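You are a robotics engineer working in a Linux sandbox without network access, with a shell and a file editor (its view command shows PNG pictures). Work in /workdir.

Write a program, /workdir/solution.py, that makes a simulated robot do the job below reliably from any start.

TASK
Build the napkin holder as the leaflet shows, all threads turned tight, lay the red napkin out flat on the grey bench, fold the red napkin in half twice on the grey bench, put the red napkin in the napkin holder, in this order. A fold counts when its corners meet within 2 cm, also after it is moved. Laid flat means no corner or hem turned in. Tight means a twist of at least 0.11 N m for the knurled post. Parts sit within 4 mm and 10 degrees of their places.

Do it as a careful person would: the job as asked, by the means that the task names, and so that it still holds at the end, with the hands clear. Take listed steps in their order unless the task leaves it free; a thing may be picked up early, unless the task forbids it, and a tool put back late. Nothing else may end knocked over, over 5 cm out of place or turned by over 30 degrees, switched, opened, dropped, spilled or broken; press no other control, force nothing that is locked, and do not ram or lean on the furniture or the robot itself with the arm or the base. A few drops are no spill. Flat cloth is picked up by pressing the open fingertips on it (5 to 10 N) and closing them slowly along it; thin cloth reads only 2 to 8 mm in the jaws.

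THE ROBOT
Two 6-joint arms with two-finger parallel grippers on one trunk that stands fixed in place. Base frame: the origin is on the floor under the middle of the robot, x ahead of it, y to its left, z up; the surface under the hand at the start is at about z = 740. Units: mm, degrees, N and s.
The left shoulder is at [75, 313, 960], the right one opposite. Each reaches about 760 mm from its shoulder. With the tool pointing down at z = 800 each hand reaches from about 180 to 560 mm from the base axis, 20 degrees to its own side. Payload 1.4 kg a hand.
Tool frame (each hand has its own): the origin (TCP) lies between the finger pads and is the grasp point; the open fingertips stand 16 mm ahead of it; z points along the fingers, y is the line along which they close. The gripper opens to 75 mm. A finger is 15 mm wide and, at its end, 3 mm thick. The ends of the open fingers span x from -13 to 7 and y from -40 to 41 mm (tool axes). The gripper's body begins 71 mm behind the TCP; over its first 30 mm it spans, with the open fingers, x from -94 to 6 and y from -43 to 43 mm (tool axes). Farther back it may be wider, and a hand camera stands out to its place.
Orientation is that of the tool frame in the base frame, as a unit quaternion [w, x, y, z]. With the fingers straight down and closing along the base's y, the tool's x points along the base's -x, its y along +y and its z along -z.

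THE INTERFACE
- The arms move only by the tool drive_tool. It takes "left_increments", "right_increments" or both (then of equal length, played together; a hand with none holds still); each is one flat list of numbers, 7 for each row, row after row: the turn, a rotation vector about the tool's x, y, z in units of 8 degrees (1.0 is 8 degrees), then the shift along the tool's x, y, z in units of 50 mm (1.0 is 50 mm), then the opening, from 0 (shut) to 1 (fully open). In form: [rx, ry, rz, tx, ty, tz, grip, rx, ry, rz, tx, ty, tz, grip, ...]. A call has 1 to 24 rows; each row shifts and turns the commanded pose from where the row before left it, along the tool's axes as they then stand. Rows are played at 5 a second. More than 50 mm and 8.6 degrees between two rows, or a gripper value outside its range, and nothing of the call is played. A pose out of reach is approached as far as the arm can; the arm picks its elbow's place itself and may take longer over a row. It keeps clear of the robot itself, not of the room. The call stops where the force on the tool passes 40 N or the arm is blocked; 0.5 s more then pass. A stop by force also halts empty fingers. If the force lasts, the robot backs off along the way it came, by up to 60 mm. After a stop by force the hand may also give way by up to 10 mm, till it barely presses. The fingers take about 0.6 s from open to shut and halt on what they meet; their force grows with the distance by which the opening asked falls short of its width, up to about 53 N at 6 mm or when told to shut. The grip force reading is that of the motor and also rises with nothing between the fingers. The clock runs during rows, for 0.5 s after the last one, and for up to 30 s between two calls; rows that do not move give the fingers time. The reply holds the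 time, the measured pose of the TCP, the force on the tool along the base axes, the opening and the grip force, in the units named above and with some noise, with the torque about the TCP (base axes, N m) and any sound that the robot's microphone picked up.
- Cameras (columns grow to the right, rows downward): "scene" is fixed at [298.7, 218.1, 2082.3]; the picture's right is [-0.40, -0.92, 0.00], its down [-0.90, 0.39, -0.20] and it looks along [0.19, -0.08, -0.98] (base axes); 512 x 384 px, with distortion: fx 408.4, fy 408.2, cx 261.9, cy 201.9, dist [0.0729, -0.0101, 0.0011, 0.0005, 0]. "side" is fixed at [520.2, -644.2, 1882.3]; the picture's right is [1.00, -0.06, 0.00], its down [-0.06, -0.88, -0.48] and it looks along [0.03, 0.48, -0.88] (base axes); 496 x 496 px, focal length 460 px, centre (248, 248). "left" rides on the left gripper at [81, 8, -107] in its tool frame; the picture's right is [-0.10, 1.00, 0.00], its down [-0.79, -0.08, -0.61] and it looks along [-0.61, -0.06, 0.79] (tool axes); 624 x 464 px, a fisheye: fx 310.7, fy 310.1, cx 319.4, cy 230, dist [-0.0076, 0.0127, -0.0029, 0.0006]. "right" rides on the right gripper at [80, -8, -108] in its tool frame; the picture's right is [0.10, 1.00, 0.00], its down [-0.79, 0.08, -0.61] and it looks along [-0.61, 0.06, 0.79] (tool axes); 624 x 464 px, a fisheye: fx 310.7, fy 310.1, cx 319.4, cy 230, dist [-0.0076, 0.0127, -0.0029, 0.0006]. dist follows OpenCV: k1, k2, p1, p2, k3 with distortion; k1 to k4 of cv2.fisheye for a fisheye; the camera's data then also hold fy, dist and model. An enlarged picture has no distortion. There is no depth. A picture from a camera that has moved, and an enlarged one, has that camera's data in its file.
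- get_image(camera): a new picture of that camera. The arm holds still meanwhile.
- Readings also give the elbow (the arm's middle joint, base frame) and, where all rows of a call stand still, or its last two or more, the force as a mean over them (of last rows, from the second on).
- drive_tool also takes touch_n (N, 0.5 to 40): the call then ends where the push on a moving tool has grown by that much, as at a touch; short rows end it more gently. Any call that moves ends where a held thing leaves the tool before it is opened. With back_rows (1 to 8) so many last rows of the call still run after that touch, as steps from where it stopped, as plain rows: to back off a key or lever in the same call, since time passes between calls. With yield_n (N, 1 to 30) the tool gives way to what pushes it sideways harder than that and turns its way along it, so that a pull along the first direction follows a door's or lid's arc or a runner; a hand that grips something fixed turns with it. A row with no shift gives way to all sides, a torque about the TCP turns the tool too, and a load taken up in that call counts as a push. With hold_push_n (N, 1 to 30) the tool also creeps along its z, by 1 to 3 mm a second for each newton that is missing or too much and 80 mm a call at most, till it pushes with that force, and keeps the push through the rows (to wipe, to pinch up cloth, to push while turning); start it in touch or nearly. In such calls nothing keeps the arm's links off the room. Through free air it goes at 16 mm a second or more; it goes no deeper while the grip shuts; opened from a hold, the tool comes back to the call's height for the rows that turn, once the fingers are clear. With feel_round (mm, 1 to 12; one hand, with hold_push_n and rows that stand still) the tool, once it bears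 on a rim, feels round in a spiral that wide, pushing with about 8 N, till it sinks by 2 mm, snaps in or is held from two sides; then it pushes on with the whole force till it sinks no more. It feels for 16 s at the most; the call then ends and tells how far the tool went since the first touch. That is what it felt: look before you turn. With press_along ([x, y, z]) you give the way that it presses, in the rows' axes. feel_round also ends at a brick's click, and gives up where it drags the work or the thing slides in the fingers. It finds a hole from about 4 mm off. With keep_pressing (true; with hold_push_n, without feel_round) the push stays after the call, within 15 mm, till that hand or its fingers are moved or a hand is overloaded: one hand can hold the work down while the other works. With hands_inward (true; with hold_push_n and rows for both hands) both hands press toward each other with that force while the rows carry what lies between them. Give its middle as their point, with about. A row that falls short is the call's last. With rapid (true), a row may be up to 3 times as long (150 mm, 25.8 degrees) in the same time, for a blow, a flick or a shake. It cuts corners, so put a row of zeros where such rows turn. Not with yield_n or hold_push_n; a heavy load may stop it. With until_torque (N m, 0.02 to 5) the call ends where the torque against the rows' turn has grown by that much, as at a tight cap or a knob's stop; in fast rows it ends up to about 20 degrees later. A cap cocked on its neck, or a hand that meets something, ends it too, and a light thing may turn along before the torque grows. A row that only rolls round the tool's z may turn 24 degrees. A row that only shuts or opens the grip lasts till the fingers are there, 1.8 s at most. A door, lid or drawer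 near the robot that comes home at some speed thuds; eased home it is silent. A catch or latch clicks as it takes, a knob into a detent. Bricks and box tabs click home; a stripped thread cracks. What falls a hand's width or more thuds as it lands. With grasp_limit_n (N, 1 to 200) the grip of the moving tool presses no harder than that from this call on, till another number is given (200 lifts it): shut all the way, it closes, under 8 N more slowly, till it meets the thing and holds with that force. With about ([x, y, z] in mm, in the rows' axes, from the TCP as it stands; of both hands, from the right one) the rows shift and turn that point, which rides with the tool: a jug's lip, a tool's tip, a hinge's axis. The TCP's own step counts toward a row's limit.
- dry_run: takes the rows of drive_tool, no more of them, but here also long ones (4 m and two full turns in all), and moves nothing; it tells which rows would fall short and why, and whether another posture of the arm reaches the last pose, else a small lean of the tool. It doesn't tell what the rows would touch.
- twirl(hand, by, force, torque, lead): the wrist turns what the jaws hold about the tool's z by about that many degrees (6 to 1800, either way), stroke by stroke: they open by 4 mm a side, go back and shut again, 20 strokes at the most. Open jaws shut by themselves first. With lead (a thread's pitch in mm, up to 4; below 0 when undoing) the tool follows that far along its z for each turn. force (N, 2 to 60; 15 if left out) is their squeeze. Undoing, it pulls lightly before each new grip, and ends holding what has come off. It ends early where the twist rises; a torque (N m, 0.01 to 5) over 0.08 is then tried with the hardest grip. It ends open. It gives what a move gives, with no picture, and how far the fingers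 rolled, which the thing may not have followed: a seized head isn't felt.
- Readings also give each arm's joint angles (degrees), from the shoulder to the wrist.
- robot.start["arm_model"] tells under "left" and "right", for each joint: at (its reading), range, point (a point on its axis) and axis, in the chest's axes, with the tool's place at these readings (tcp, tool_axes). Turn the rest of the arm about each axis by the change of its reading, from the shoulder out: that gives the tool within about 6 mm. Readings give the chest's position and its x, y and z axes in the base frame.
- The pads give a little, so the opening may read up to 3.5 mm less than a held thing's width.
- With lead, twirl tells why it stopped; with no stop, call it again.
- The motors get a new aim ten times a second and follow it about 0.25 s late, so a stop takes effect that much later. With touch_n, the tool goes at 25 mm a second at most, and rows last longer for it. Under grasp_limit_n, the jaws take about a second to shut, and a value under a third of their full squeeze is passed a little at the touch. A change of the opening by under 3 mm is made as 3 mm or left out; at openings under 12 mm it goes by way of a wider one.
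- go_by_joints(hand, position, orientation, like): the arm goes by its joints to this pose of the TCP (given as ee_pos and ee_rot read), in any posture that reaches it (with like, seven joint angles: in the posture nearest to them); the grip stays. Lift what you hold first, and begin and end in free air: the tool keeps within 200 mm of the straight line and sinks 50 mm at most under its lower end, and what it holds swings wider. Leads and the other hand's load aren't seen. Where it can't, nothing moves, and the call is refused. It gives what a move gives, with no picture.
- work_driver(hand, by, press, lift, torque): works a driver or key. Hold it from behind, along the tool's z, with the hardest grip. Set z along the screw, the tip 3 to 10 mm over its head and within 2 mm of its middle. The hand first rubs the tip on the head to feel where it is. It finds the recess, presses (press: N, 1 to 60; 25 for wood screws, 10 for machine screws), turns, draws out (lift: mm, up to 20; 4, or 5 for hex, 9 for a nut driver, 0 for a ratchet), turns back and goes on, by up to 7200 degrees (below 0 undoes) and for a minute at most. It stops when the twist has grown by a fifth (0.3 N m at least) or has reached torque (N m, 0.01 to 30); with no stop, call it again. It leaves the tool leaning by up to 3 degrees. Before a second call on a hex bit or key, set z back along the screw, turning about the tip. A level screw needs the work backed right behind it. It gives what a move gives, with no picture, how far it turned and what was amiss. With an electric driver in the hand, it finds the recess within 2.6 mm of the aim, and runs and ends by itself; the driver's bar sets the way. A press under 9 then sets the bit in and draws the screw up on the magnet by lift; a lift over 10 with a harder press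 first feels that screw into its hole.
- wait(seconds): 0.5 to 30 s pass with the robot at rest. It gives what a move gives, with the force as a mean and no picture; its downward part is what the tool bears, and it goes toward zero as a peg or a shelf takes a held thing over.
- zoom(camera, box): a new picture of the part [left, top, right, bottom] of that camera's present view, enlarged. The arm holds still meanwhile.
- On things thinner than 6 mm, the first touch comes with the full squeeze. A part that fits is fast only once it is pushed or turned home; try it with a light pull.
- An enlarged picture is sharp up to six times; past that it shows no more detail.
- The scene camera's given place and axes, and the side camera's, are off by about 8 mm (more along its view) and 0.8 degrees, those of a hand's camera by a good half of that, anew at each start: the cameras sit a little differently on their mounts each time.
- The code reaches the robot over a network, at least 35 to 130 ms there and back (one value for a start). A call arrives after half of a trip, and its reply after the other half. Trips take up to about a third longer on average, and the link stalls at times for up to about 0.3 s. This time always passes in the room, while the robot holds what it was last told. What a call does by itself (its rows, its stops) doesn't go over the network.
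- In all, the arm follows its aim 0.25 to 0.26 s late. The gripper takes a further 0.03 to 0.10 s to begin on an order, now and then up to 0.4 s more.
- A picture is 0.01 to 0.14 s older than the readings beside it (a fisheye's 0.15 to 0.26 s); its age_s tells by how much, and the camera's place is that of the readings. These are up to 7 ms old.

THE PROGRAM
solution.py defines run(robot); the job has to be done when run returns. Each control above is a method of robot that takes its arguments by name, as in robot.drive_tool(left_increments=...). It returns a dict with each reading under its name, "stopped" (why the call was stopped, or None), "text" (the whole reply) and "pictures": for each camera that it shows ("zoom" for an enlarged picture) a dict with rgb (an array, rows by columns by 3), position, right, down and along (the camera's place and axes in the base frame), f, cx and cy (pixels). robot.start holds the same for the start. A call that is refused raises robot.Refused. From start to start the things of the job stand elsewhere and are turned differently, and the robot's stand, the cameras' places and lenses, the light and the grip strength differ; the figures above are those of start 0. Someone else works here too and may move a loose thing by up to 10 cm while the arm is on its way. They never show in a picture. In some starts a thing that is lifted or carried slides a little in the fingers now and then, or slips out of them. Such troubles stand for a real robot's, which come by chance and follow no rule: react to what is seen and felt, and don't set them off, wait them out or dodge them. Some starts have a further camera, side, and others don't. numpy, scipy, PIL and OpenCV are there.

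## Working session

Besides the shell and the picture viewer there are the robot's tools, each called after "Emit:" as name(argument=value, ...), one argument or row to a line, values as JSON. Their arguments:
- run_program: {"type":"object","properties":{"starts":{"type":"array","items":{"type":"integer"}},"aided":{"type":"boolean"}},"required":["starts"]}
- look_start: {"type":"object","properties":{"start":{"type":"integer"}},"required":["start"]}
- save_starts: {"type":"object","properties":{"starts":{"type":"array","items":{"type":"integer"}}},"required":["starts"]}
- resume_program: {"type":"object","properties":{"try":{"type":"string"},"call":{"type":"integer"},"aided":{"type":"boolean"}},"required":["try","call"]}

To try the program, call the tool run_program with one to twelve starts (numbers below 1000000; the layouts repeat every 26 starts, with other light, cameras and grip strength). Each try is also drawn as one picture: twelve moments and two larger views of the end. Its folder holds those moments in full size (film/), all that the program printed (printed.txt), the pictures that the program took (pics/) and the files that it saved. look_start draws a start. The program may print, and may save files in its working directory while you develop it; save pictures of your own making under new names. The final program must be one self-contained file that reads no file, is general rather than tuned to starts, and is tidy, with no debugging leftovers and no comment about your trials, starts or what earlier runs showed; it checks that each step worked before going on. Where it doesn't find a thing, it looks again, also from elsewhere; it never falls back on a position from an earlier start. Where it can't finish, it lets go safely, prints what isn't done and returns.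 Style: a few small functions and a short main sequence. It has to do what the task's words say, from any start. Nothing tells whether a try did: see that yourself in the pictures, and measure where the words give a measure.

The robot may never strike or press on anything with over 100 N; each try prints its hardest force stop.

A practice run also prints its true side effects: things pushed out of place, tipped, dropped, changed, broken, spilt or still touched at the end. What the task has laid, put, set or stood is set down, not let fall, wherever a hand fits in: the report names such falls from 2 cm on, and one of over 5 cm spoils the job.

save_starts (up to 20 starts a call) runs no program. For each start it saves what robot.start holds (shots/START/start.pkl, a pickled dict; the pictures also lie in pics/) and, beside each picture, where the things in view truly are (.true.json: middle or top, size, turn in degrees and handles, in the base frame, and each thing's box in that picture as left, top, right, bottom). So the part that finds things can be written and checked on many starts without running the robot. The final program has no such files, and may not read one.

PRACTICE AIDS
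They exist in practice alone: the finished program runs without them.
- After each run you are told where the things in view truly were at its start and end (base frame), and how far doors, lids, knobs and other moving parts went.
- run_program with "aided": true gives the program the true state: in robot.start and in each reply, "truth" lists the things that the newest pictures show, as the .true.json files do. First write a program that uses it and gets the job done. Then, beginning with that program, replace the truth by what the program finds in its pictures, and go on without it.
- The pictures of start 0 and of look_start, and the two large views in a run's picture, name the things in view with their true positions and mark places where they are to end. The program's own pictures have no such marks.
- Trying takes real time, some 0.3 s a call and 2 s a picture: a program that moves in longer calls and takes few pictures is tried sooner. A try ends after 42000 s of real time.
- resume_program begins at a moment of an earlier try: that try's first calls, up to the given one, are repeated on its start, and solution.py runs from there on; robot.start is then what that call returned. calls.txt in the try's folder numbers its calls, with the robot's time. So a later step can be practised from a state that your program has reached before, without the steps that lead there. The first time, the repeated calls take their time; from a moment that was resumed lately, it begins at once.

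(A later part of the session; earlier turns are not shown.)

```bash
cd /workdir && cat src/h_handling.py
```

```text
# ---------------------------------------------------------------- carrying the napkin
# Pinches hold the ends of a ridge. A ridge's pose has y along the ridge and x toward the cloth that trails.

PINCH_OPENING = 42.0
HEM_INSET, SIDE_INSET = 7.0 + PINCH_OPENING / 2, 11.0  # from the hems to the middle of a pinch, along and across its closing way
PLEAT, JAM = 1.1, 4.5  # closer jaws hold no pleat, and wider ones have jammed on a pleat with a flat top
LEANS = np.arange(0, 101, 2.5)

# Where a ridge goes as the hanging cloth is pulled out: back and up from its last place, and the fingers' lean toward the cloth.
# It waits at the hang, goes through the swing at a stop per row, and slowly through the touchdown. Then the jaws open by `parting`.
# `rise` gives the shares of the way to the hang that are gone at half height, at full height, and later.
Pull = collections.namedtuple("Pull", "hang swing touchdown parting rise", defaults=[(0.2, 0.4, 0.7)])
HEM_PULL = Pull([(359, 355, 40), (359, 335, 40)], [(231, 297, 36), (124, 202, 25), (39, 91, 12)], [(-10, 44, 7), (-20, 29, 5), (-10, 10, 3), (0, 2, 0)], 55)
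ROUGH_PULL = Pull([(290, 372, 0), (290, 352, 0)], [(175, 325, 0), (80, 240, -5), (22, 130, -12), (5, 50, -15)], [(0, 13, -15)], 55)
FOLD_PULL = Pull([(245, 208, 22), (245, 188, 22)], [(165, 168, 22), (100, 100, 24), (58, 46, 27)], [(28, 17, 30), (0, 10, 30)], 18)
STOW_PULL = Pull([(174, 228, 18), (176, 196, 18), (203, 190, 18)], [(130, 165, 18), (70, 100, 17), (34, 46, 16)], [(12, 17, 15), (0, 8, 14)], 18, (0.05, 0.15, 0.6))


def within_reach(hand, tools, most=14.0, slack=5.0):
    """The tool poses, leaning outward about the fingertips as far as the reach needs, by `most` from one to the next."""
    tips = tools[:, :3, 3] + tools[:, :3, :3] @ FINGERTIPS
    axes = unit(np.cross((tips - shoulder(hand.side)) * [1, 1, 0], Z))

    def leant(leans):
        turns = Rotation.from_rotvec((axes * leans[..., None]).reshape(-1, 3), degrees=True).as_matrix()
        out = np.tile(tools, (len(leans), 1, 1, 1))
        out[..., :3, :3] = turns.reshape(len(leans), -1, 3, 3) @ tools[:, :3, :3]
        out[..., :3, 3] = tips - out[..., :3, :3] @ FINGERTIPS
        return out

    room = hand.slack(leant(LEANS[:, None]))
    need = LEANS[np.argmax(room >= np.minimum(slack, room.max(0)), 0)]
    order = np.arange(len(need))
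    return leant((need - most * np.abs(order[:, None] - order)).max(1)[None])[0], need


def sweep(rig, stops, step=30.0, **options):
    """Move hands together through poses, given as equally long lists."""
    paths = {hand: [] for hand in stops}
    last = {hand: hand.aim for hand in stops}
    for goals in zip(*stops.values()):
        count = max(len(hand.line(goal, step, last[hand])) for hand, goal in zip(stops, goals))
        for hand, goal in zip(stops, goals):
            paths[hand] += [(blend(last[hand], goal, (i + 1) / count), hand.opening) for i in range(count)]
            last[hand] = goal
    return rig.drive(paths, **options)


def bench_room(room, points, overhang=0.0):
    """How far points of the bench top are from its edges and from the things on it."""
    edges = (BENCH_SIZE / 2 + overhang - np.abs(carry(inv(room.bench), points)[..., :2])).min(-1)
    things = room.clutter + [Block(room.holder, (HOLDER_HALF, HOLDER_HALF, 99)), Block(room.board, (*BOARD_HALF, 99))]
    return np.min([edges] + [block.distance(points) for block in things], 0)


def part_gap(room, tools, widths):
    """How near a hand that goes through poses comes to the parts that stand in the holder."""
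    balls = place_balls(tools, np.concatenate([hand_balls(width) for width in widths]))
    balls = np.linspace(balls[:-1], balls[1:], 4)
    balls = balls[within(balls[..., :3], room.holder, HOLDER_HALF + 50) & (balls @ [0, 0, 1, -1] < BENCH_Z + 95)]
    return min(((block.distance(balls[:, :3]) - balls[:, 3]).min(initial=99) for part in room.parts for block in part.blocks()), default=99)


def free_place(room, size, yaw, wanted, overhang=0.0):
    """A place for a rectangle of cloth, clear of other things and near a wanted point."""
    spots = carry(turn(Z, yaw), box(*(np.linspace(-s / 2, s / 2, 11) for s in size), (0,)))
    middles = box(np.arange(300, 620, 10), np.arange(-200, 240, 10), (CLOTH_Z,))
    margins = bench_room(room, middles[:, None] + spots, overhang).min(1)
    scores = np.minimum(margins, 18 + margins / 10) - norm((middles[:, :2] - wanted) * [0.15, 0.05])
    return flat_pose(*middles[scores.argmax(), :2], yaw, CLOTH_Z)


# `skew` is that of the cloth there, to the ridge. An exact pinch is aimed by the hand's camera, and an even one has to draw in both sides alike.
# `tilt` lowers the finger that stands ahead on the closing way. At a brim the fingers lean outward with their straight sides to the cloth,
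# so as to take nothing but the lower layer's hem.
Pinch = collections.namedtuple("Pinch", "place closing cost skew exact even opening press tilt drift brim leans",
                               defaults=(0.0, 0.0, True, False, PINCH_OPENING, 12.0, 1.5, 0.0, False, (0, 10, 20, 27, 38)))


class Carry:
    """A way for the hands to take the napkin by a ridge and bring that through `stops`. `pinches` gives the choices for each of its ends."""

    roll = 0.0  # the fingers' lean toward the cloth as they take it
    berth = 7.0  # the least distance to keep from the holder's parts

    def __init__(self, room, pinches, inward, widest=0.0):
        self.room, self.grips, self.cost = room, {}, np.inf
        places = np.array([choices[0].place for choices in pinches])
        if len(places) == 2:
            inward = square_to(places[1] - places[0]) * np.sign(square_to(places[1] - places[0]) @ inward)
        self.start = flat_pose(*places.mean(0), heading(inward), level(room, places.mean(0)))
        self.span = self.width = norm(places[-1] - places[0])
        self.widest = max(widest, self.span) * (len(places) - 1)
        self.pinches = {np.sign(square_to(inward) @ (choices[0].place - places.mean(0))): choices for choices in pinches}
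        self.shifts = dict.fromkeys(room.rig.hands, 0.0)

    def tools(self, hand, sign, pinch, grip, span):
        righting = swivel(Z, -pinch.skew * np.clip(np.arange(len(self.stops) - 1) / 2, 0, 1))
        tools, leans = within_reach(hand, moved(self.stops[1:] @ shift(y=sign * span / 2) @ righting @ grip, self.shifts[hand]))
        return np.r_[[self.start @ shift(y=sign * self.span / 2) @ turn(Y, -self.roll) @ grip], tools], leans

    def ways(self, hand, sign, most=9):
        """The cheapest ways in which a hand can carry one end: (cost, tool poses, pinch, grip)."""
        found, outward = [], sign * self.start[:3, 1]
        options = [(pinch.cost + (lean / 13) ** 2, pinch, flat_pose(*pinch.place, heading(pinch.closing), level(self.room, pinch.place) + abs(lean) / 10)
                    @ turn(X, lean) @ turn(Z, yaw) @ DOWN @ pose(-FINGERTIPS))
                   for pinch in self.pinches[sign] for lean in {*pinch.leans, *np.negative(pinch.leans)} for yaw in (90, -90)]
        options = [(cost + max(0, 280 - self.span) * max(0, 0.45 + outward @ tool[:3, 2]) / 4 * abs(sign), pinch, tool)
                   for cost, pinch, tool in options if not pinch.brim or (outward @ tool[:3, [0, 2]]).max() < 0]
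        for cost, pinch, tool in sorted(options, key=lambda option: option[0]):
            if len(found) < most and hand.slack(tool) > 2.5:
                grip = inv(self.start @ shift(y=sign * self.span / 2)) @ tool
                paths, leans = zip(*[self.tools(hand, sign, pinch, grip, span) for span in {self.span, self.widest}])
                tools, leans = np.concatenate(paths), np.concatenate(leans)
                margin = hand.slack(tools).min()
                if margin > 1:
                    margin = min(margin, self.room.clearance(hand, moved(tools, (8 + self.roll / 3) * Z), pinch.opening, other=False)[0],
                                 self.room.clearance(hand, moved(tools[1:], 8 * Z), self.parting, other=False).min(),
                                 trunk_gap(hand, hand.pushing(tools[0], -pinch.press * Z, FINGERTIPS), hand_balls(pinch.opening)) + 11)
                if margin > 1:
                    gaps = [part_gap(self.room, np.array([moved(tools[0], 30 * Z), tools[0]]), (0, pinch.opening))]
                    margin = min(margin, 1 + (min(gaps + [part_gap(self.room, path, (0, self.parting)) for path in paths]) - self.berth) / 3)
                if margin > 1:
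                    found.append((cost + leans.max() / 6 + leans[-1] / 4 + 2 * max(0, 5 - margin), tools, pinch, grip))
        return found

    def plan(self, hand=None):
        """Choose the grips, for both hands or for the given one; the cost stays infinite where there are none."""
        hands = [hand] if hand else self.room.rig.hands
        signs = [0] if hand else [hand.side * np.sign(self.stops[:, 1, 1].sum()) for hand in hands]
        for ways in sorted(itertools.product(*map(self.ways, hands, signs)), key=lambda ways: sum(way[0] for way in ways)):
            cost = sum(way[0] for way in ways)
            if cost < self.cost and len(ways) == 2:
                gap = min(arms_apart(dict(zip(hands, tools))) for tools in zip(ways[0][1], ways[1][1]))
                cost += np.inf if gap < 6 else max(0, 20 - gap) / 3
            if cost < self.cost:
                self.cost, self.grips = cost, {hand: (sign, *way[2:]) for hand, sign, way in zip(hands, signs, ways)}
        return self

    def turned(self, way):
        """Where a direction of the napkin points after the move."""
        return turn(Z, heading(self.stops[-1, :3, 1]) - heading(self.start[:3, 1]))[:2, :2] @ way

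    def paths(self, first, last=None):
        return {hand: self.tools(hand, *grip, self.width)[0][first:last] for hand, grip in self.grips.items()}

    def approach(self, cloth, openings):
        """Bring the hands over their places, and see that the napkin still lies there."""
        require(self.grips, "the hands cannot reach the napkin")
        for hand, path in self.paths(0, 1).items():
            travel(self.room, hand, moved(backed(path[0], 25), 25 * Z), openings[hand])
        require(lies_still(self.room, cloth), "the napkin has been moved")


class Drape(Carry):
    """Pinch the napkin, lift it till it hangs, and pull it out on the bench. As the jaws open, the trailing finger stands still."""

    def __init__(self, room, pinches, inward, end, pull, widest=0.0):
        super().__init__(room, pinches, inward, widest)
        self.end, self.pull, self.parting = end, pull, pull.parting
        back, height, lean = pull.hang[0]
        lift = [blend(self.start, end @ shift(back), share) @ shift(z=z) @ turn(Y, -share * lean)
                for share, z in zip((0, 0, *pull.rise, 1), (0, 50, 0.55 * height, *[height + 25] * 3))]
        lay = [end @ shift(x, 0, z) @ turn(Y, -lean) for x, z, lean in pull.hang + pull.swing + pull.touchdown]
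        self.stops = np.array(lift + lay + [lay[-1] @ shift(-pull.parting / 2, 0, z) for z in (0, 70)])

    def held(self):
        return all(hand.width > PLEAT for hand in self.grips)

    def take(self, cloth):
        """Returns by how much the hands' own cameras corrected their places, or nothing if a hand has no hold."""
        return take_pleats(self.room.rig, cloth, {hand: (path[0], self.grips[hand][1]) for hand, path in self.paths(0, 1).items()})

    def through(self, first, last, step):
        """Go through stops; where the robot halts on the way, go on from the next one."""
        hand = next(iter(self.grips))
        for _ in range(3):
            if not sweep(self.room.rig, self.paths(first, last), step):
                break
            path = self.paths(first, last)[hand]
            first += min(len(path) - 1, norm(path[:, :3, 3] - at(hand.pose)).argmin() + 1)

    def play(self, cloth):
        rig, (swing, landing) = self.room.rig, 6 + np.cumsum((len(self.pull.hang), len(self.pull.swing)))
        self.approach(cloth, {hand: grip[1].opening for hand, grip in self.grips.items()})
        shifts = self.take(cloth)
        require(shifts, "a pinch did not take")
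        self.shifts = shifts
        self.through(1, 6, 40)
        if self.widest > self.span and self.held():
            self.stretch()
        self.through(6, 7, 30)
        rig.update(rig.robot.wait(seconds=1.0))
        watch_hang(self)
        self.through(7, swing, 15)
        for hand in self.grips:
            hand.catch_up()
        rig.drive({hand: [(tool, 0) for tool in path] for hand, path in self.paths(swing, landing).items()}, rapid=True)
        self.through(landing, -2, 14)
        print("   down", [hand.width for hand in self.grips])
        self.leave()

    def stretch(self):
        """Move the hands apart till the soft arms begin to lag, as the cloth between them comes taut."""
        left, right = self.room.rig.hands
        lags = [norm(at(left.aim) - at(right.aim)) - norm(at(left.pose) - at(right.pose))]
        while self.width < self.widest and self.held() and lags[-1] < min(lags) + 7:
            self.width = min(self.width + 12, self.widest)
            sweep(self.room.rig, self.paths(5, 6))
            lags.append(norm(at(left.aim) - at(right.aim)) - norm(at(left.pose) - at(right.pose)))
        self.width -= max(0, lags[-1] - min(lags) - 5)

    def leave(self):
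        rig, paths, shares = self.room.rig, self.paths(-3), np.linspace(0, 1, 2 + self.parting // 15)[1:]
        opening = {hand: [(blend(*path[:2], share), share * self.parting) for share in shares] for hand, path in paths.items()}
        rising = {hand: [(blend(*path[1:], share), self.parting) for share in (0, 0.35, 1)] for hand, path in paths.items()}
        if rig.drive({hand: opening[hand] + rising[hand] for hand in paths}):
            rig.drive({hand: rising[hand][:1] * 3 + rising[hand] for hand in paths})
        rig.drive({hand: [(path[-1], max(self.parting, PINCH_OPENING))] * 2 for hand, path in paths.items()})


class Tweak(Drape):
    """Pinch the upper layer of the folded napkin beside the crease, and draw it back a little over the lower one."""

    parting = 30

    def __init__(self, room, pinches):
        Carry.__init__(self, room, [[pinch] for pinch in pinches], pinches[0].closing)
        self.stops = np.array([self.start @ shift(x, 0, z) for x, z in ((0, 0), (4, 6), (-11, 4), (-11, 50))])

    def play(self, cloth):
        self.approach(cloth, {hand: grip[1].opening for hand, grip in self.grips.items()})
        self.shifts = self.take(cloth)
        require(self.shifts, "a pinch did not take")
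        self.through(1, 2, 10)
        self.room.rig.settle({hand: path[0] for hand, path in self.paths(1, 2).items()}, 2.0, 1)
        watch_pinch(self.room.rig, 'pulled')
        self.leave()


class Scoop(Drape):
    """Take a folded napkin by its last fold: the lower finger skims the bench and gets under the fold as the jaws shut."""

    roll, berth = 28.0, 1.0
    bite = ((-8, 30), (-2, 26), (4, 20), (8, 14), (10, 0), (10, 0), (10, 0))  # the lower fingertip's way from the fold, and the opening

    def take(self, cloth):
        rig, paths, shifts = self.room.rig, self.paths(0, 1), dict.fromkeys(self.grips, np.zeros(3))

        def tool(hand, ahead, opening, rise):
            return moved(paths[hand][0], self.start[:3, :3] @ (ahead * X + turn(Y, -self.roll)[:3, 0] * max(opening, 3) / 2 + rise * Z) + shifts[hand])

        hovers = lambda: {hand: tool(hand, *self.bite[0], 10) for hand in paths}
        sweep(rig, {hand: [hover] for hand, hover in hovers().items()}, 20)
        rig.settle(hovers(), 2.0, 1)
        shifts = {hand: seen_shift(hand, cloth, self.grips[hand][1], shifts[hand]) for hand in paths}
        rig.settle(hovers(), 1.3, 3)
        lags = {hand: at(hand.aim) - at(hover) for hand, hover in hovers().items()}
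        rig.drive({hand: [(hand.pushing(moved(tool(hand, *self.bite[0], rise), lags[hand]), -force * Z, FINGERTIPS), hand.opening)
                          for rise, force in ((6, 0), (3, 0), (1, 1), (0, 3), (0, 4))] for hand in paths})
        watch_pinch(rig, 'before')
        floors = {hand: np.clip((carry(hand.pose, FINGERTIPS) - carry(tool(hand, *self.bite[0], 0), FINGERTIPS))[2], -4, 9) for hand in paths}
        print("   floors", [(carry(hand.pose, FINGERTIPS) - carry(tool(hand, *self.bite[0], 0), FINGERTIPS), hand.force.round()) for hand in paths])
        push = 2 * self.start[:3, 0] - 4 * Z
        rows = {hand: [(hand.pushing(moved(tool(hand, *step, floors[hand]), lags[hand]), push, FINGERTIPS), step[1]) for step in self.bite] for hand in paths}
        stop = rig.drive(rows)
        if stop:
            rig.drive({hand: rows[hand][-4:] for hand in paths})
        wait_for_squeeze(rig, paths)
        print("   scooped", stop and stop[:60], [hand.width for hand in paths], [(carry(hand.pose, FINGERTIPS) - carry(tool(hand, *self.bite[-1], floors[hand]), FINGERTIPS), hand.force.round()) for hand in paths])
        watch_pinch(rig, 'shut')
        self.shifts, bites = shifts, {hand: [moved(hand.pose, 4 * Z)] for hand in paths}
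        if self.held():
            self.through(1, 2, 25)
        if not self.held():
            sweep(rig, bites, 15)
        return shifts if self.held() else {}


class Slide(Carry):
    """Press a fingertip of each hand on the napkin at two spots, and move these on the bench: both by a motion, or apart till they are `widest`."""

    parting = 0

    def __init__(self, room, spots, motion=np.eye(4), widest=0.0):
        along = unit(spots[1] - spots[0])
        pinches = [[Pinch(spot, turn(Z, by)[:2, :2] @ along, opening=0, press=6) for by in range(0, 180, 30)] for spot in spots]
        super().__init__(room, pinches, square_to(along), widest)
        shares = np.linspace(0, 1, 2 + int(apart(self.start, motion @ self.start)[1] / 5))
        self.stops = np.array([blend(self.start, motion @ self.start, share) for share in shares])

    def play(self, cloth):
        rig, paths = self.room.rig, self.paths(0)
        self.approach(cloth, dict.fromkeys(paths, 0))
        for width in np.arange(self.widest, self.span, -8)[::-1]:
            self.width = width
            paths = {hand: [*paths[hand], *path] for hand, path in self.paths(-1).items()}
        sweep(rig, {hand: [moved(path[0], 6 * Z)] for hand, path in paths.items()}, 20)
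        rig.settle({hand: moved(path[0], 6 * Z) for hand, path in paths.items()}, 2.0, 1)

        def pressed(hand, index, by, share=1.0):
            return hand.pushing(moved(paths[hand][index], by), -share * self.grips[hand][1].press * Z, FINGERTIPS), 0

        steps = [(0, 3 * Z, 0), (0, 0, 0), (0, 0, 0.3), (0, 0, 0.7), *((i, 0) for i in range(len(paths[rig.left])))]
        if not rig.drive({hand: [pressed(hand, *step) for step in steps] for hand in paths}):
            lags = {hand: np.clip(carry(path[-1], FINGERTIPS) - carry(hand.pose, FINGERTIPS), -18, 18) * [1, 1, 0] for hand, path in paths.items()}
            print("   lags", [lag.round() for lag in lags.values()])
            rig.drive({hand: [pressed(hand, -1, share * lag) for share in (0.5, 1)] for hand, lag in lags.items()})
        sweep(rig, {hand: [moved(hand.pose, rise * Z) for rise in (0, 10, 50)] for hand in paths}, 20)


class Iron(Carry):
    """Flatten a corner that has curled up: one finger pins the cloth while the other opens over the curl. A small arch then bends it the other way."""

    parting = 32
    # The jaws' way out toward the corner, their rise, press and opening, and the tilt that lifts the outer finger.
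    strokes = ([(0, 0, force, 0, 8) for force in (0, 4, 8)] + [(width / 2, width / 14, 8, width, 8) for width in (12, 18, 23, 27, 27)]
               + [(13.5, 1, 8, 27, 4)] + [(13.5, 0, 12, width, 0) for width in (27, 27, 22, 17, 13, 13, 13, 17, 22, 27, 31, 31)])

    def __init__(self, room, tip):
        inward = unit(tip.ways.sum(0))
        super().__init__(room, [[Pinch(tip.place + 34 * inward, inward, opening=self.parting)]], inward)
        self.stops = np.array([self.start, self.start @ shift(-14)])

    def play(self, cloth):
        self.approach(cloth, dict.fromkeys(self.grips, 0))
        (hand, (tool, _)), = self.paths(0).items()
        hand.go(moved(tool, 24 * Z), 20)
        hand.settle(moved(tool, 24 * Z + seen_shift(hand, cloth, self.grips[hand][1], 0 * Z)), 1.5, 4)
        rest, outward = moved(hand.aim, -24 * Z), -self.start[:3, 0]
        self.room.rig.drive({hand: [(hand.pushing(moved(tilted(rest, -outward[:2], tilt), way * outward + rise * Z), -force * Z, FINGERTIPS), width)
                                    for way, rise, force, width, tilt in [(0, 10, 0, 0, 4), *self.strokes]]})
        sweep(self.room.rig, {hand: [moved(hand.pose, rise * Z) for rise in (0, 10, 50)]}, 20)


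def tilted(tool, way, by):
    """The tool with the finger that stands ahead on a way lowered."""
    return tool @ pose(FINGERTIPS) @ turn(X, by * np.sign(tool[:2, 1] @ way)) @ pose(-FINGERTIPS)


def take_pleats(rig, cloth, targets):
    """Pinch, and pinch anew where the jaws are empty, jammed, or off the middle that they are to hold; returns the corrections of all hands, or of none."""
    shifts, tilts = dict.fromkeys(targets, np.zeros(3)), {hand: pinch.tilt for hand, (_, pinch) in targets.items()}
    deeper = dict(shifts)
    for other_tilt in (3.0, 0.0, 1.5, 1.5):
        pinches = {hand: pinch for hand, (_, pinch) in targets.items()}
        tools = {hand: moved(tilted(tool, pinch.closing, tilts[hand]), 8 * Z + deeper[hand]) for hand, (tool, pinch) in targets.items()}
        sweep(rig, {hand: [moved(tool, shifts[hand])] for hand, tool in tools.items()}, 20)
        rig.settle({hand: moved(tool, shifts[hand]) for hand, tool in tools.items()}, 2.0, 1)
        shifts.update({hand: seen_shift(hand, cloth, pinch, shifts[hand]) for hand, pinch in pinches.items() if pinch.exact})
        for hand, tool in tools.items():
            shifts[hand] = next((share * shifts[hand] for share in (1, 0.7, 0.4) if hand.slack(moved(tool, share * shifts[hand])) > 0), 0 * Z)
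        rig.settle({hand: moved(tool, shifts[hand]) for hand, tool in tools.items()}, 1.3, 3)
        watch_pinch(rig, 'before')
        press_and_close(rig, pinches)
        watch_pinch(rig, 'shut')
        for hand, pinch in pinches.items():
            miss = off_middle(hand, cloth, pinch) if pinch.even and hand.width > PLEAT else 0.0
            print("   pinched", hand.name, "tilt", round(tilts[hand], 1), "width", hand.width, *["miss", round(miss, 1)] * pinch.even)
            tilts[hand] = tilts[hand] - np.clip(miss / 7, -1.3, 1.3) if pinch.even else other_tilt
            if hand.width > PLEAT and (not pinch.even or abs(miss) < 7.5 and hand.width < JAM):
                del targets[hand]
            elif pinch.even and hand.width <= PLEAT:
                deeper[hand] = deeper[hand] + 3 * np.r_[unit(cloth.centre - pinch.place), 0]
        if not targets:
            return {hand: shifts[hand] + deeper[hand] for hand in shifts}
        if all(pinch.even for pinch in pinches.values()):
            press_and_open(rig, {hand: pinches[hand] for hand in targets})
        else:
            let_go(rig, {hand: pinches[hand].opening for hand in targets}, 6)
    return {}


def press_through(rig, rests, pinches, steps):
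    """Press the fingertips on the cloth by shares of the full press and at openings, with a jiggle that keeps the joints from sticking."""
    return rig.drive({hand: [(hand.pushing(drifted(rests[hand], pinch, width), -share * pinch.press * Z, FINGERTIPS) @ shift(0.6 * (i % 2)), width)
                             for i, (share, width) in enumerate(steps(hand))] for hand, pinch in pinches.items()})


def drifted(tool, pinch, width):
    return moved(tool, np.r_[pinch.closing, 0] * pinch.drift * (pinch.opening - width) / 2)


def press_and_close(rig, pinches):
    rests = {hand: moved(hand.aim, -9 * Z) for hand in pinches}
    press_through(rig, rests, pinches, lambda hand: [(share, hand.opening) for share in (0, 0.3, 0.6, 1, 1)])
    if press_through(rig, rests, pinches, lambda hand: [(1, width) for width in (*np.arange(hand.opening, 11, -5)[1:], 0, 0)]):
        press_through(rig, rests, pinches, lambda hand: [(1, hand.width)] * 2 + [(1, 0)] * 3)
    sweep(rig, {hand: [drifted(rest, pinches[hand], 0)] for hand, rest in rests.items()}, 15)
    wait_for_squeeze(rig, pinches)


def press_and_open(rig, pinches):
    """Undo pinches, so that the cloth lies flat again."""
    rests = {hand: hand.aim for hand in pinches}
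    press_through(rig, rests, pinches, lambda hand: [(0.5, width) for width in (0, 0, *np.linspace(12, pinches[hand].opening, 7), pinches[hand].opening)])
    sweep(rig, {hand: [rest, moved(rest, 8 * Z)] for hand, rest in rests.items()}, 15)


def wait_for_squeeze(rig, hands):
    for _ in range(8):
        if any(hand.squeeze < 25 and hand.width > PLEAT for hand in hands):
            rig.update(rig.robot.wait(seconds=0.7))


def let_go(rig, openings, height):
    rig.drive({hand: [(backed(hand.aim, by), width) for by, width in ((6, hand.opening), (6, opening), (6, opening), (height, opening))]
               for hand, opening in openings.items()})
```

```bash
cd /workdir && cat src/g_cloth.py tests/hooks.py tests/full0.py
```

```text
# ---------------------------------------------------------------- seeing the napkin

NAPKIN, DIAGONAL, CLOTH_Z = 375.0, 530.0, BENCH_Z + 2
STRIPES, FIRST_STRIPE, UNEVEN = 50.0, 38.5, 3.7  # from stripe to stripe; from a hem to the first, and how much more or less at opposite hems
# A kink of the outline. `true` is near 1 at a flat corner of the napkin, and `likely` also at one of which just the plain end shows.
Tip = collections.namedtuple("Tip", "place ways angle true likely")
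CURLED = 111.0  # a true corner whose outline is blunter has curled up or under


def redness(logs):
    """High on the napkin, low on its stripes, and about nil on grey and on wood."""
    return logs @ np.float32([1.0, -1.7, 0.7])


def square_to(way):
    return np.array([-way[1], way[0]])


def strip(start, way, steps, aside):
    """Points at steps along a way, each in a row that reaches aside."""
    return start + steps[:, None, None] * way + aside


def stripe_wave(reds, steps):
    """The stripes of a strip as a complex wave, whose angle tells where they lie."""
    profile = reds.mean(1)
    return (profile.mean() - profile) @ np.exp(2j * np.pi * steps / STRIPES)


def wave_shift(wave):
    return np.angle(wave) * STRIPES / (2 * np.pi)


class Cloth:
    """The napkin as it lies in a plan of the bench."""

    def __init__(self, plan, grey):
        self.plan, self.level, cell = plan, plan.points[0, 0, 2], plan.cell
        red = redness(plan.logs - grey)
        self.red = red = (red - np.median(red[plan.seen & (red < 0.2)])) * plan.seen
        strong = cv2.morphologyEx(np.uint8(red > 0.35), cv2.MORPH_OPEN, disc(3 / cell))
        mask = cv2.morphologyEx(strong, cv2.MORPH_CLOSE, disc(16 / cell)) | cv2.dilate(strong, disc(16 / cell)) & (red > 0.08)
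        mask = np.uint8(cv2.GaussianBlur(np.float32(mask), (0, 0), 2 / cell) > 0.7)
        contour = max(cv2.findContours(mask, cv2.RETR_EXTERNAL, cv2.CHAIN_APPROX_NONE)[0], key=cv2.contourArea, default=None)
        require(contour is not None and cv2.contourArea(contour) * cell ** 2 > 8000, "the napkin is not in sight")
        self.mask = cv2.drawContours(np.zeros_like(mask), [contour], 0, 1, -1)
        self.depth = cv2.distanceTransform(self.mask, cv2.DIST_L2, 5) * cell
        self.share = self.mask.sum() * (cell / NAPKIN) ** 2
        self.centre = plan.place(np.argwhere(self.mask).mean(0))
        line = ndimage.gaussian_filter1d(plan.place(contour[:, 0, ::-1]), 1.5, axis=0, mode="wrap")
        gone = np.r_[0, np.cumsum(norm(np.diff(line, axis=0)))]
        self.outline = np.stack([np.interp(np.arange(0, gone[-1]), gone, c) for c in line.T], -1)
        slope = sum(part * cv2.Sobel(cv2.GaussianBlur(red, (0, 0), 1.5 / cell), -1, *order) for part, order in ((1, (0, 1)), (1j, (1, 0))))
        self.weave = slope ** 4 / (np.abs(slope) ** 2 + 1e-6) * (self.depth > 5)

    def read(self, image, points):
        cells = self.plan.cells(points)[..., ::-1]
        return sample(np.float32(image), cells.reshape(len(cells), -1, 2)).reshape(cells.shape[:-1])

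    def squareness(self, where, way):
        """From -1 to 1, how well the stripes in a part of the plan run along and across a direction."""
        weave = self.weave[where]
        return (weave.sum() / complex(*unit(way)) ** 4).real / (np.abs(weave).sum() + 1e-3)

    def tips(self, arm=26):
        ahead, behind = (unit(np.roll(self.outline, s, 0) - self.outline) for s in (-arm, arm))
        angles = np.degrees(np.arccos(np.clip((ahead * behind).sum(1), -1, 1)))
        angles[self.read(self.mask, self.outline + 8 * unit(ahead + behind)) < 0.5] = 180
        return [self.tip(i, angles[i]) for i in np.flatnonzero((angles == ndimage.minimum_filter1d(angles, arm, mode="wrap")) & (angles < 155))]

    def tip(self, index, angle):
        skip = 8 if angle < CURLED else 24
        sides = [np.take(self.outline, index + s * (skip + np.arange(44)), 0, mode="wrap") for s in (1, -1)]
        ways = np.array([unit(side[22:].mean(0) - side[:22].mean(0)) for side in sides])
        bent = max(np.ptp(side @ square_to(way)) for side, way in zip(sides, ways))
        place = sides[0].mean(0) + ways[0] * np.linalg.lstsq(np.c_[ways[0], -ways[1]], sides[1].mean(0) - sides[0].mean(0), rcond=None)[0][0]
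        stripes = self.squareness(norm(self.plan.points[..., :2] - place) < 70, turn(Z, 45)[:2, :2] @ ways.sum(0))
        steps = np.arange(12, 12 + STRIPES)
        tucks = [wave_shift(stripe_wave(self.read(self.red, strip(place, way, steps, steps[::4, None] * other)), steps - FIRST_STRIPE)) for way, other in (ways, ways[::-1])]
        flaws = np.array([abs(ways[0] @ ways[1]) / 0.35, bent / 7, norm(place - self.outline[index]) / (1.5 * skip), (1 - stripes) / 0.7, *np.divide(tucks, 9)])
        true, inside = np.exp(-(flaws ** 4).sum()), self.depth > 2.5
        plain = np.percentile(np.r_[0, self.red[inside & (norm(self.plan.points[..., :2] - self.outline[index]) < 20)]], 8) / np.percentile(self.red[inside], 75)
        return Tip(place if flaws[2] < 0.7 else self.outline[index], ways, angle, true, max(true, 1 / (1 + np.exp(1 + angle / 40 - 4.6 * plain))))

    def rectangle(self):
        """The pose of the smallest rectangle round the napkin, with y along its longer sides, and its size."""
        middle, size, angle = cv2.minAreaRect(np.float32(self.outline))
        return flat_pose(*middle, angle + 90 * (size[0] > size[1])), np.sort(size)

    def side(self, way):
        """The rectangle's axis that is nearest to a direction, its middle, and its half size along that axis."""
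        frame, size = self.rectangle()
        axis = np.abs(way @ frame[:2, :2]).argmax()
        return frame[:2, axis] * np.sign(frame[:2, axis] @ way), at(frame)[:2], size[axis] / 2

    def corner(self, way):
        return self.outline[np.argmax(self.outline @ way)]

    def edge(self, near, outward):
        """Where a line through a point near the outline leaves the napkin."""
        line = near + np.arange(25, -60, -0.5)[:, None] * outward
        return line[np.argmax(self.read(self.mask, line) > 0.5)]

    def bow(self, a, b):
        """How far the outline strays from the straight line between two of its points."""
        return norm(np.linspace(a, b, 24)[:, None] - self.outline).min(1).max()

    def margin(self, way, aside=0.0):
        """How far the top layer's first stripe is from the edge that lies in a direction."""
        (outward, middle, half), steps = self.side(way), np.arange(22, 22 + 2 * STRIPES)
        edge = self.edge(middle + half * outward + aside * square_to(outward), outward)
        reds = self.read(self.red, strip(edge, -outward, steps, np.arange(-15, 16, 3)[:, None] * square_to(outward)))
        return STRIPES + wave_shift(stripe_wave(reds, steps))


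def in_holder(room, places):
    return within(places @ np.eye(2, 3), room.holder, HOLDER_HALF)


def level(room, place):
    """The height of cloth that lies at a place, on the bench or in the holder."""
    return CLOTH_Z + HOLDER_TOP * in_holder(room, place)


def find_napkin(room):
    """Look at the napkin from above, with the hands out of the way."""
    park(room, *room.rig.hands)
    wide = room.rig.overview()
    rough = Cloth(bench_plan(room, wide, CLOTH_Z, 2.0), room.grey)
    low, high = rough.outline.min(0) - 30, rough.outline.max(0) + 30
    near = room.rig.zoom(wide, box(*zip(low, high), (CLOTH_Z,)))
    return Cloth(Plan(near, level(room, rough.centre), low, high, 1.0), room.grey)


def lies_still(room, cloth):
    """Whether no red shows from above beside the place where the napkin lay."""
    plan = bench_plan(room, room.rig.overview(), CLOTH_Z, 3.0)
    red = plan.points[cv2.erode(np.uint8((redness(plan.logs - room.grey) > 0.5) & plan.seen), disc(1)) > 0][:, :2]
    return sum(cv2.pointPolygonTest(np.float32(cloth.outline[::4]), tuple(point), True) < -10 for point in red) * plan.cell ** 2 < 1000


def seen_shift(hand, cloth, pinch, guess, reach=18):
    """How far the hand's own camera finds the cloth round a pinch from where the plan has it. Raised cloth matches less well, and seems
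    to lie farther from the camera; for an even pinch, only the shift along the closing way is then taken."""
    view = hand.picture()
    plan = Plan(view, cloth.level, pinch.place + guess[:2] - 64, pinch.place + guess[:2] + 64, 1.0)
    valid = plan.seen & ~shaded(plan, view, place_balls(hand.pose, hand_balls(hand.width)[:-8]))
    points = np.dstack(np.mgrid[:128 + 2 * reach, :128 + 2 * reach]) + plan.low - reach - guess[:2]
    scores = cv2.matchTemplate(cloth.read(cloth.red, points), cv2.GaussianBlur(redness(plan.logs), (0, 0), 1.5), cv2.TM_CCOEFF_NORMED, mask=np.uint8(valid))
    best = np.unravel_index(np.nan_to_num(scores).argmax(), scores.shape)
    print("   seen", hand.name, reach - np.array(best), scores[best], valid.mean())
    trusted = np.outer(pinch.closing, pinch.closing) if pinch.even and scores[best] < 0.93 else np.eye(2)
    return guess + np.r_[trusted @ (reach - np.array(best)), 0.0] * (scores[best] > (0.96 if pinch.brim and guess.any() else 0.75))


def off_middle(hand, cloth, pinch):
    """By the stripes in the hand's picture, how far along its closing way the shut jaws stand from the cloth's point that was to be pinched."""
    view, tip, steps = hand.picture(), carry(hand.pose, FINGERTIPS)[:2], 27 + hand.width / 2 + np.arange(STRIPES)
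    aside = np.arange(0, 16, 2)[:, None] * square_to(pinch.closing) * np.sign(square_to(pinch.closing) @ (cloth.centre - pinch.place))
    pulls = []
    for way in (pinch.closing, -pinch.closing):
        pixels = view.project(np.pad(strip(tip, way, steps, aside), [(0, 0), (0, 0), (0, 1)], constant_values=CLOTH_Z))
        seen = stripe_wave(redness(np.log(sample(view.rgb, pixels) + 20.0)), steps)
        planned = stripe_wave(cloth.read(cloth.red, strip(pinch.place, way, steps + pinch.opening / 2 - 2, aside)), steps)
        pulls.append(wave_shift(planned / seen))
    return (pulls[0] - pulls[1]) / 2
CAP = 8700
def tcs(room):
    t = things(room.rig, 'red napkin'); return np.array(t[0]['own_corners']) + room.off if t else np.zeros((4, 3))
def pair_gaps(tc): return sorted(round(float(norm(tc[a] - tc[b]))) for a, b in itertools.combinations(range(4), 2))
def state(room, frame):
    tc = tcs(room); p = carry(inv(frame), tc)
    return f'{pair_gaps(tc)[1]:3d} {pair_gaps(tc)[-1]:3d} x' + ' '.join('%4.0f' % v for v in p[:, 0]) + ' y' + ' '.join('%4.0f' % v for v in p[:, 1]) + ' z' + ' '.join('%3.0f' % v for v in p[:, 2])
def _wrap():
    g = globals(); o = dict(g)
    def find_napkin(room):
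        c = o['find_napkin'](room); z = c.view = room.rig.last_zoom; count[0] += 1; c.name = f'n{count[0]:02d}'
        z.truth = things(room.rig, 'red napkin'); z.grey = room.grey; z.off = room.off; z.level = c.level; z.holder = room.holder; keep(z, c.name)
        c.open = z.truth[0]['lies_open'] if z.truth else -1; c.tc = tcs(room); cur['c'] = c
        if 'move' in cur: print('ST laid', state(room, cur['move'].start if isinstance(cur['move'], Tweak) else getattr(cur['move'], 'end', cur['move'].stops[-1])))
        if story and story[-1][0].isdigit(): return c
        checkpoint(room, c.name); clock(room, f'{c.name} open {c.open} share {c.share:.2f} size {c.rectangle()[1].round()}')
        gp = pair_gaps(c.tc)
        tell(f'{count[0]}:' + (f'{c.share * 100:.0f}%' if not z.truth else f'<{gp[-1]}>' if gp[-1] < 60 else f'({gp[0]},{gp[1]})' if gp[1] < 45 else f'{c.open * 100:.0f}'))
        return c
    def persist(room, what, step, recover, most=10):
        def guarded(f):
            def call():
                hot(room.rig.robot)
                try: return f()
                except Failed as e: tell(f'[{str(e)[:28]}]'); raise
                except Exception as e:
                    print(_tb.format_exc()); tell(f'BUG {e!r}'[:60])
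                    raise Mishap('bug')
            return call
        return o['persist'](room, what, guarded(step), guarded(recover), most)
    def build_holder(room):
        o['build_holder'](room); checkpoint(room, 'built'); clock(room, 'built'); tell(f'BUILT{(_tm.time() - cur["t0"]) / 60:.0f}')
    def drag_holder(room, *a):
        tell('drag'); return o['drag_holder'](room, *a)
    def spread(room, folds):
        c = o['spread'](room, folds); cur['rounds'] = cur.get('rounds', start_no()) + 1; LAB['aside'] = (80, 115)[cur['rounds'] % 2]
        tell(f'FLAT{(_tm.time() - cur["t0"]) / 60:.0f}/{LAB["aside"]}'); return c
    def stow(room, folds):
        o['stow'](room, folds); tell(f'DONE{(_tm.time() - cur["t0"]) / 60:.0f}')
    first, gap = Folds.check_first, Folds.gap
    def note(f, c):
        c.view.ways = f.inward, f.opened; c.view.own = [c.margin(w) - f.brim(c, w) for w in (f.opened, square_to(f.opened), -f.opened, -square_to(f.opened))]; keep(c.view, c.name)
    def check_first(f, c):
        note(f, c); tell('b' + ','.join('%.0f' % f.brim(c, f.opened, a) for a in (150, 0, -150))); first(f, c)
    def gapped(f, c):
        note(f, c); g = gap(f, c); tell(f'e{g:.0f}'); return g
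    Folds.check_first, Folds.gap = check_first, gapped
    def player(play):
        def wrapped(d, cloth):
            kind = ('STOW' if d.end[2, 3] > 748 else 'R') if isinstance(d, Scoop) else {HEM_PULL[0][0]: 'H', ROUGH_PULL[0][0]: 'u' if any(p[1].opening == 36 for p in d.grips.values()) else 'r', FOLD_PULL[0][0]: 'F'}[d.pull[0][0]] if hasattr(d, 'pull') else 'w' if isinstance(d, Tweak) else 'i' if isinstance(d, Iron) else 's' if d.widest > d.span else 'T'
            tell(kind + '*' * (len(d.grips) == 1)); cur['move'] = d; print('ST from', state(d.room, d.start), round(d.cost) if d.grips else None, at(d.start).round(), at(d.stops[-1]).round())
            cloth.view.marks = [(p[1].place - 19 * p[1].closing, p[1].place + 19 * p[1].closing) for p in d.grips.values()]; keep(cloth.view, cloth.name)
            return play(d, cloth)
        return wrapped
    Drape.play, Slide.play, Tweak.play, Iron.play = player(Drape.play), player(Slide.play), player(Tweak.play), player(Iron.play)
    g.update(find_napkin=find_napkin, persist=persist, build_holder=build_holder, drag_holder=drag_holder, spread=spread, stow=stow)
_wrap()
def snap(room, name, cams):
    for cam in cams:
        try: v = room.rig.picture(cam) if cam == 'side' else getattr(room.rig, cam).picture()
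        except Exception: continue
        cv2.imwrite(f'{cur["c"].name}_{name}_{cam}.jpg', v.rgb[..., ::-1])
def watch_hang(d):
    if d.pull[0][0][1] < 300:
        d.room.rig.robot.get_image(camera='scene'); print('ST hang', state(d.room, d.end @ shift(d.pull[0][0][0], 0, d.pull[0][0][1])), 'stretch', round(d.width - d.span, 1)); snap(d.room, 'hang', ['left'])
def watch_pinch(rig, name):
    d = cur['move']
    if name != 'before' and isinstance(d, Tweak):
        rig.robot.get_image(camera='scene'); print('ST', name[:4], state(d.room, d.start))
    if isinstance(d, (Tweak, Scoop)) or any(g[1].brim for g in d.grips.values()): snap(d.room, name, [h.name for h in d.grips][:1 + (name == 'shut')])
class Stop(BaseException): pass
_hot = [_tm.time()]; story = []; count = [0]; cur = {}
def hot(robot):
    stops = open('/workdir/stop').read().split() if _os.path.exists('/workdir/stop') else []
    if str(start_no()) in stops or 'all' in stops or _tm.time() - robot.t0 > CAP: raise Stop()
    if _os.path.exists('/workdir/hot.py') and _os.path.getmtime('/workdir/hot.py') != _hot[0]:
        _hot[0] = _os.path.getmtime('/workdir/hot.py'); exec(compile(open('/workdir/hot.py').read(), 'hot.py', 'exec'), globals()); print('[hot]'); return True
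_zoom = Rig.zoom
def _zoom2(s, *a, **k):
    s.last_zoom = _zoom(s, *a, **k); return s.last_zoom
Rig.zoom = _zoom2
def tell(s):
    story.append(s); print('STORY', s); open('story.txt', 'w').write(' '.join(story) + f' | {(_tm.time() - cur["t0"]) / 60:.0f}min\n')
_survey = survey
def survey(room):
    _survey(room); robot = room.rig.robot; cur['room'] = room
    d = [(at(p) - t['centre'])[:2] for n, p in (('napkin holder', room.holder), ('rail board', room.board)) for t in robot.truth if t['name'] == n and 'centre' in t]
    room.off = np.r_[np.mean(d, 0), 0] if d else np.zeros(3); checkpoint(room, 'surveyed'); clock(room, 'surveyed')
_run = run
@guard
def run(robot):
    cur['t0'] = robot.t0
    try: hot(robot); _run(robot)
    except Stop: tell('STOPPED')
    finally: tell('END'); say(open('story.txt').read())
```

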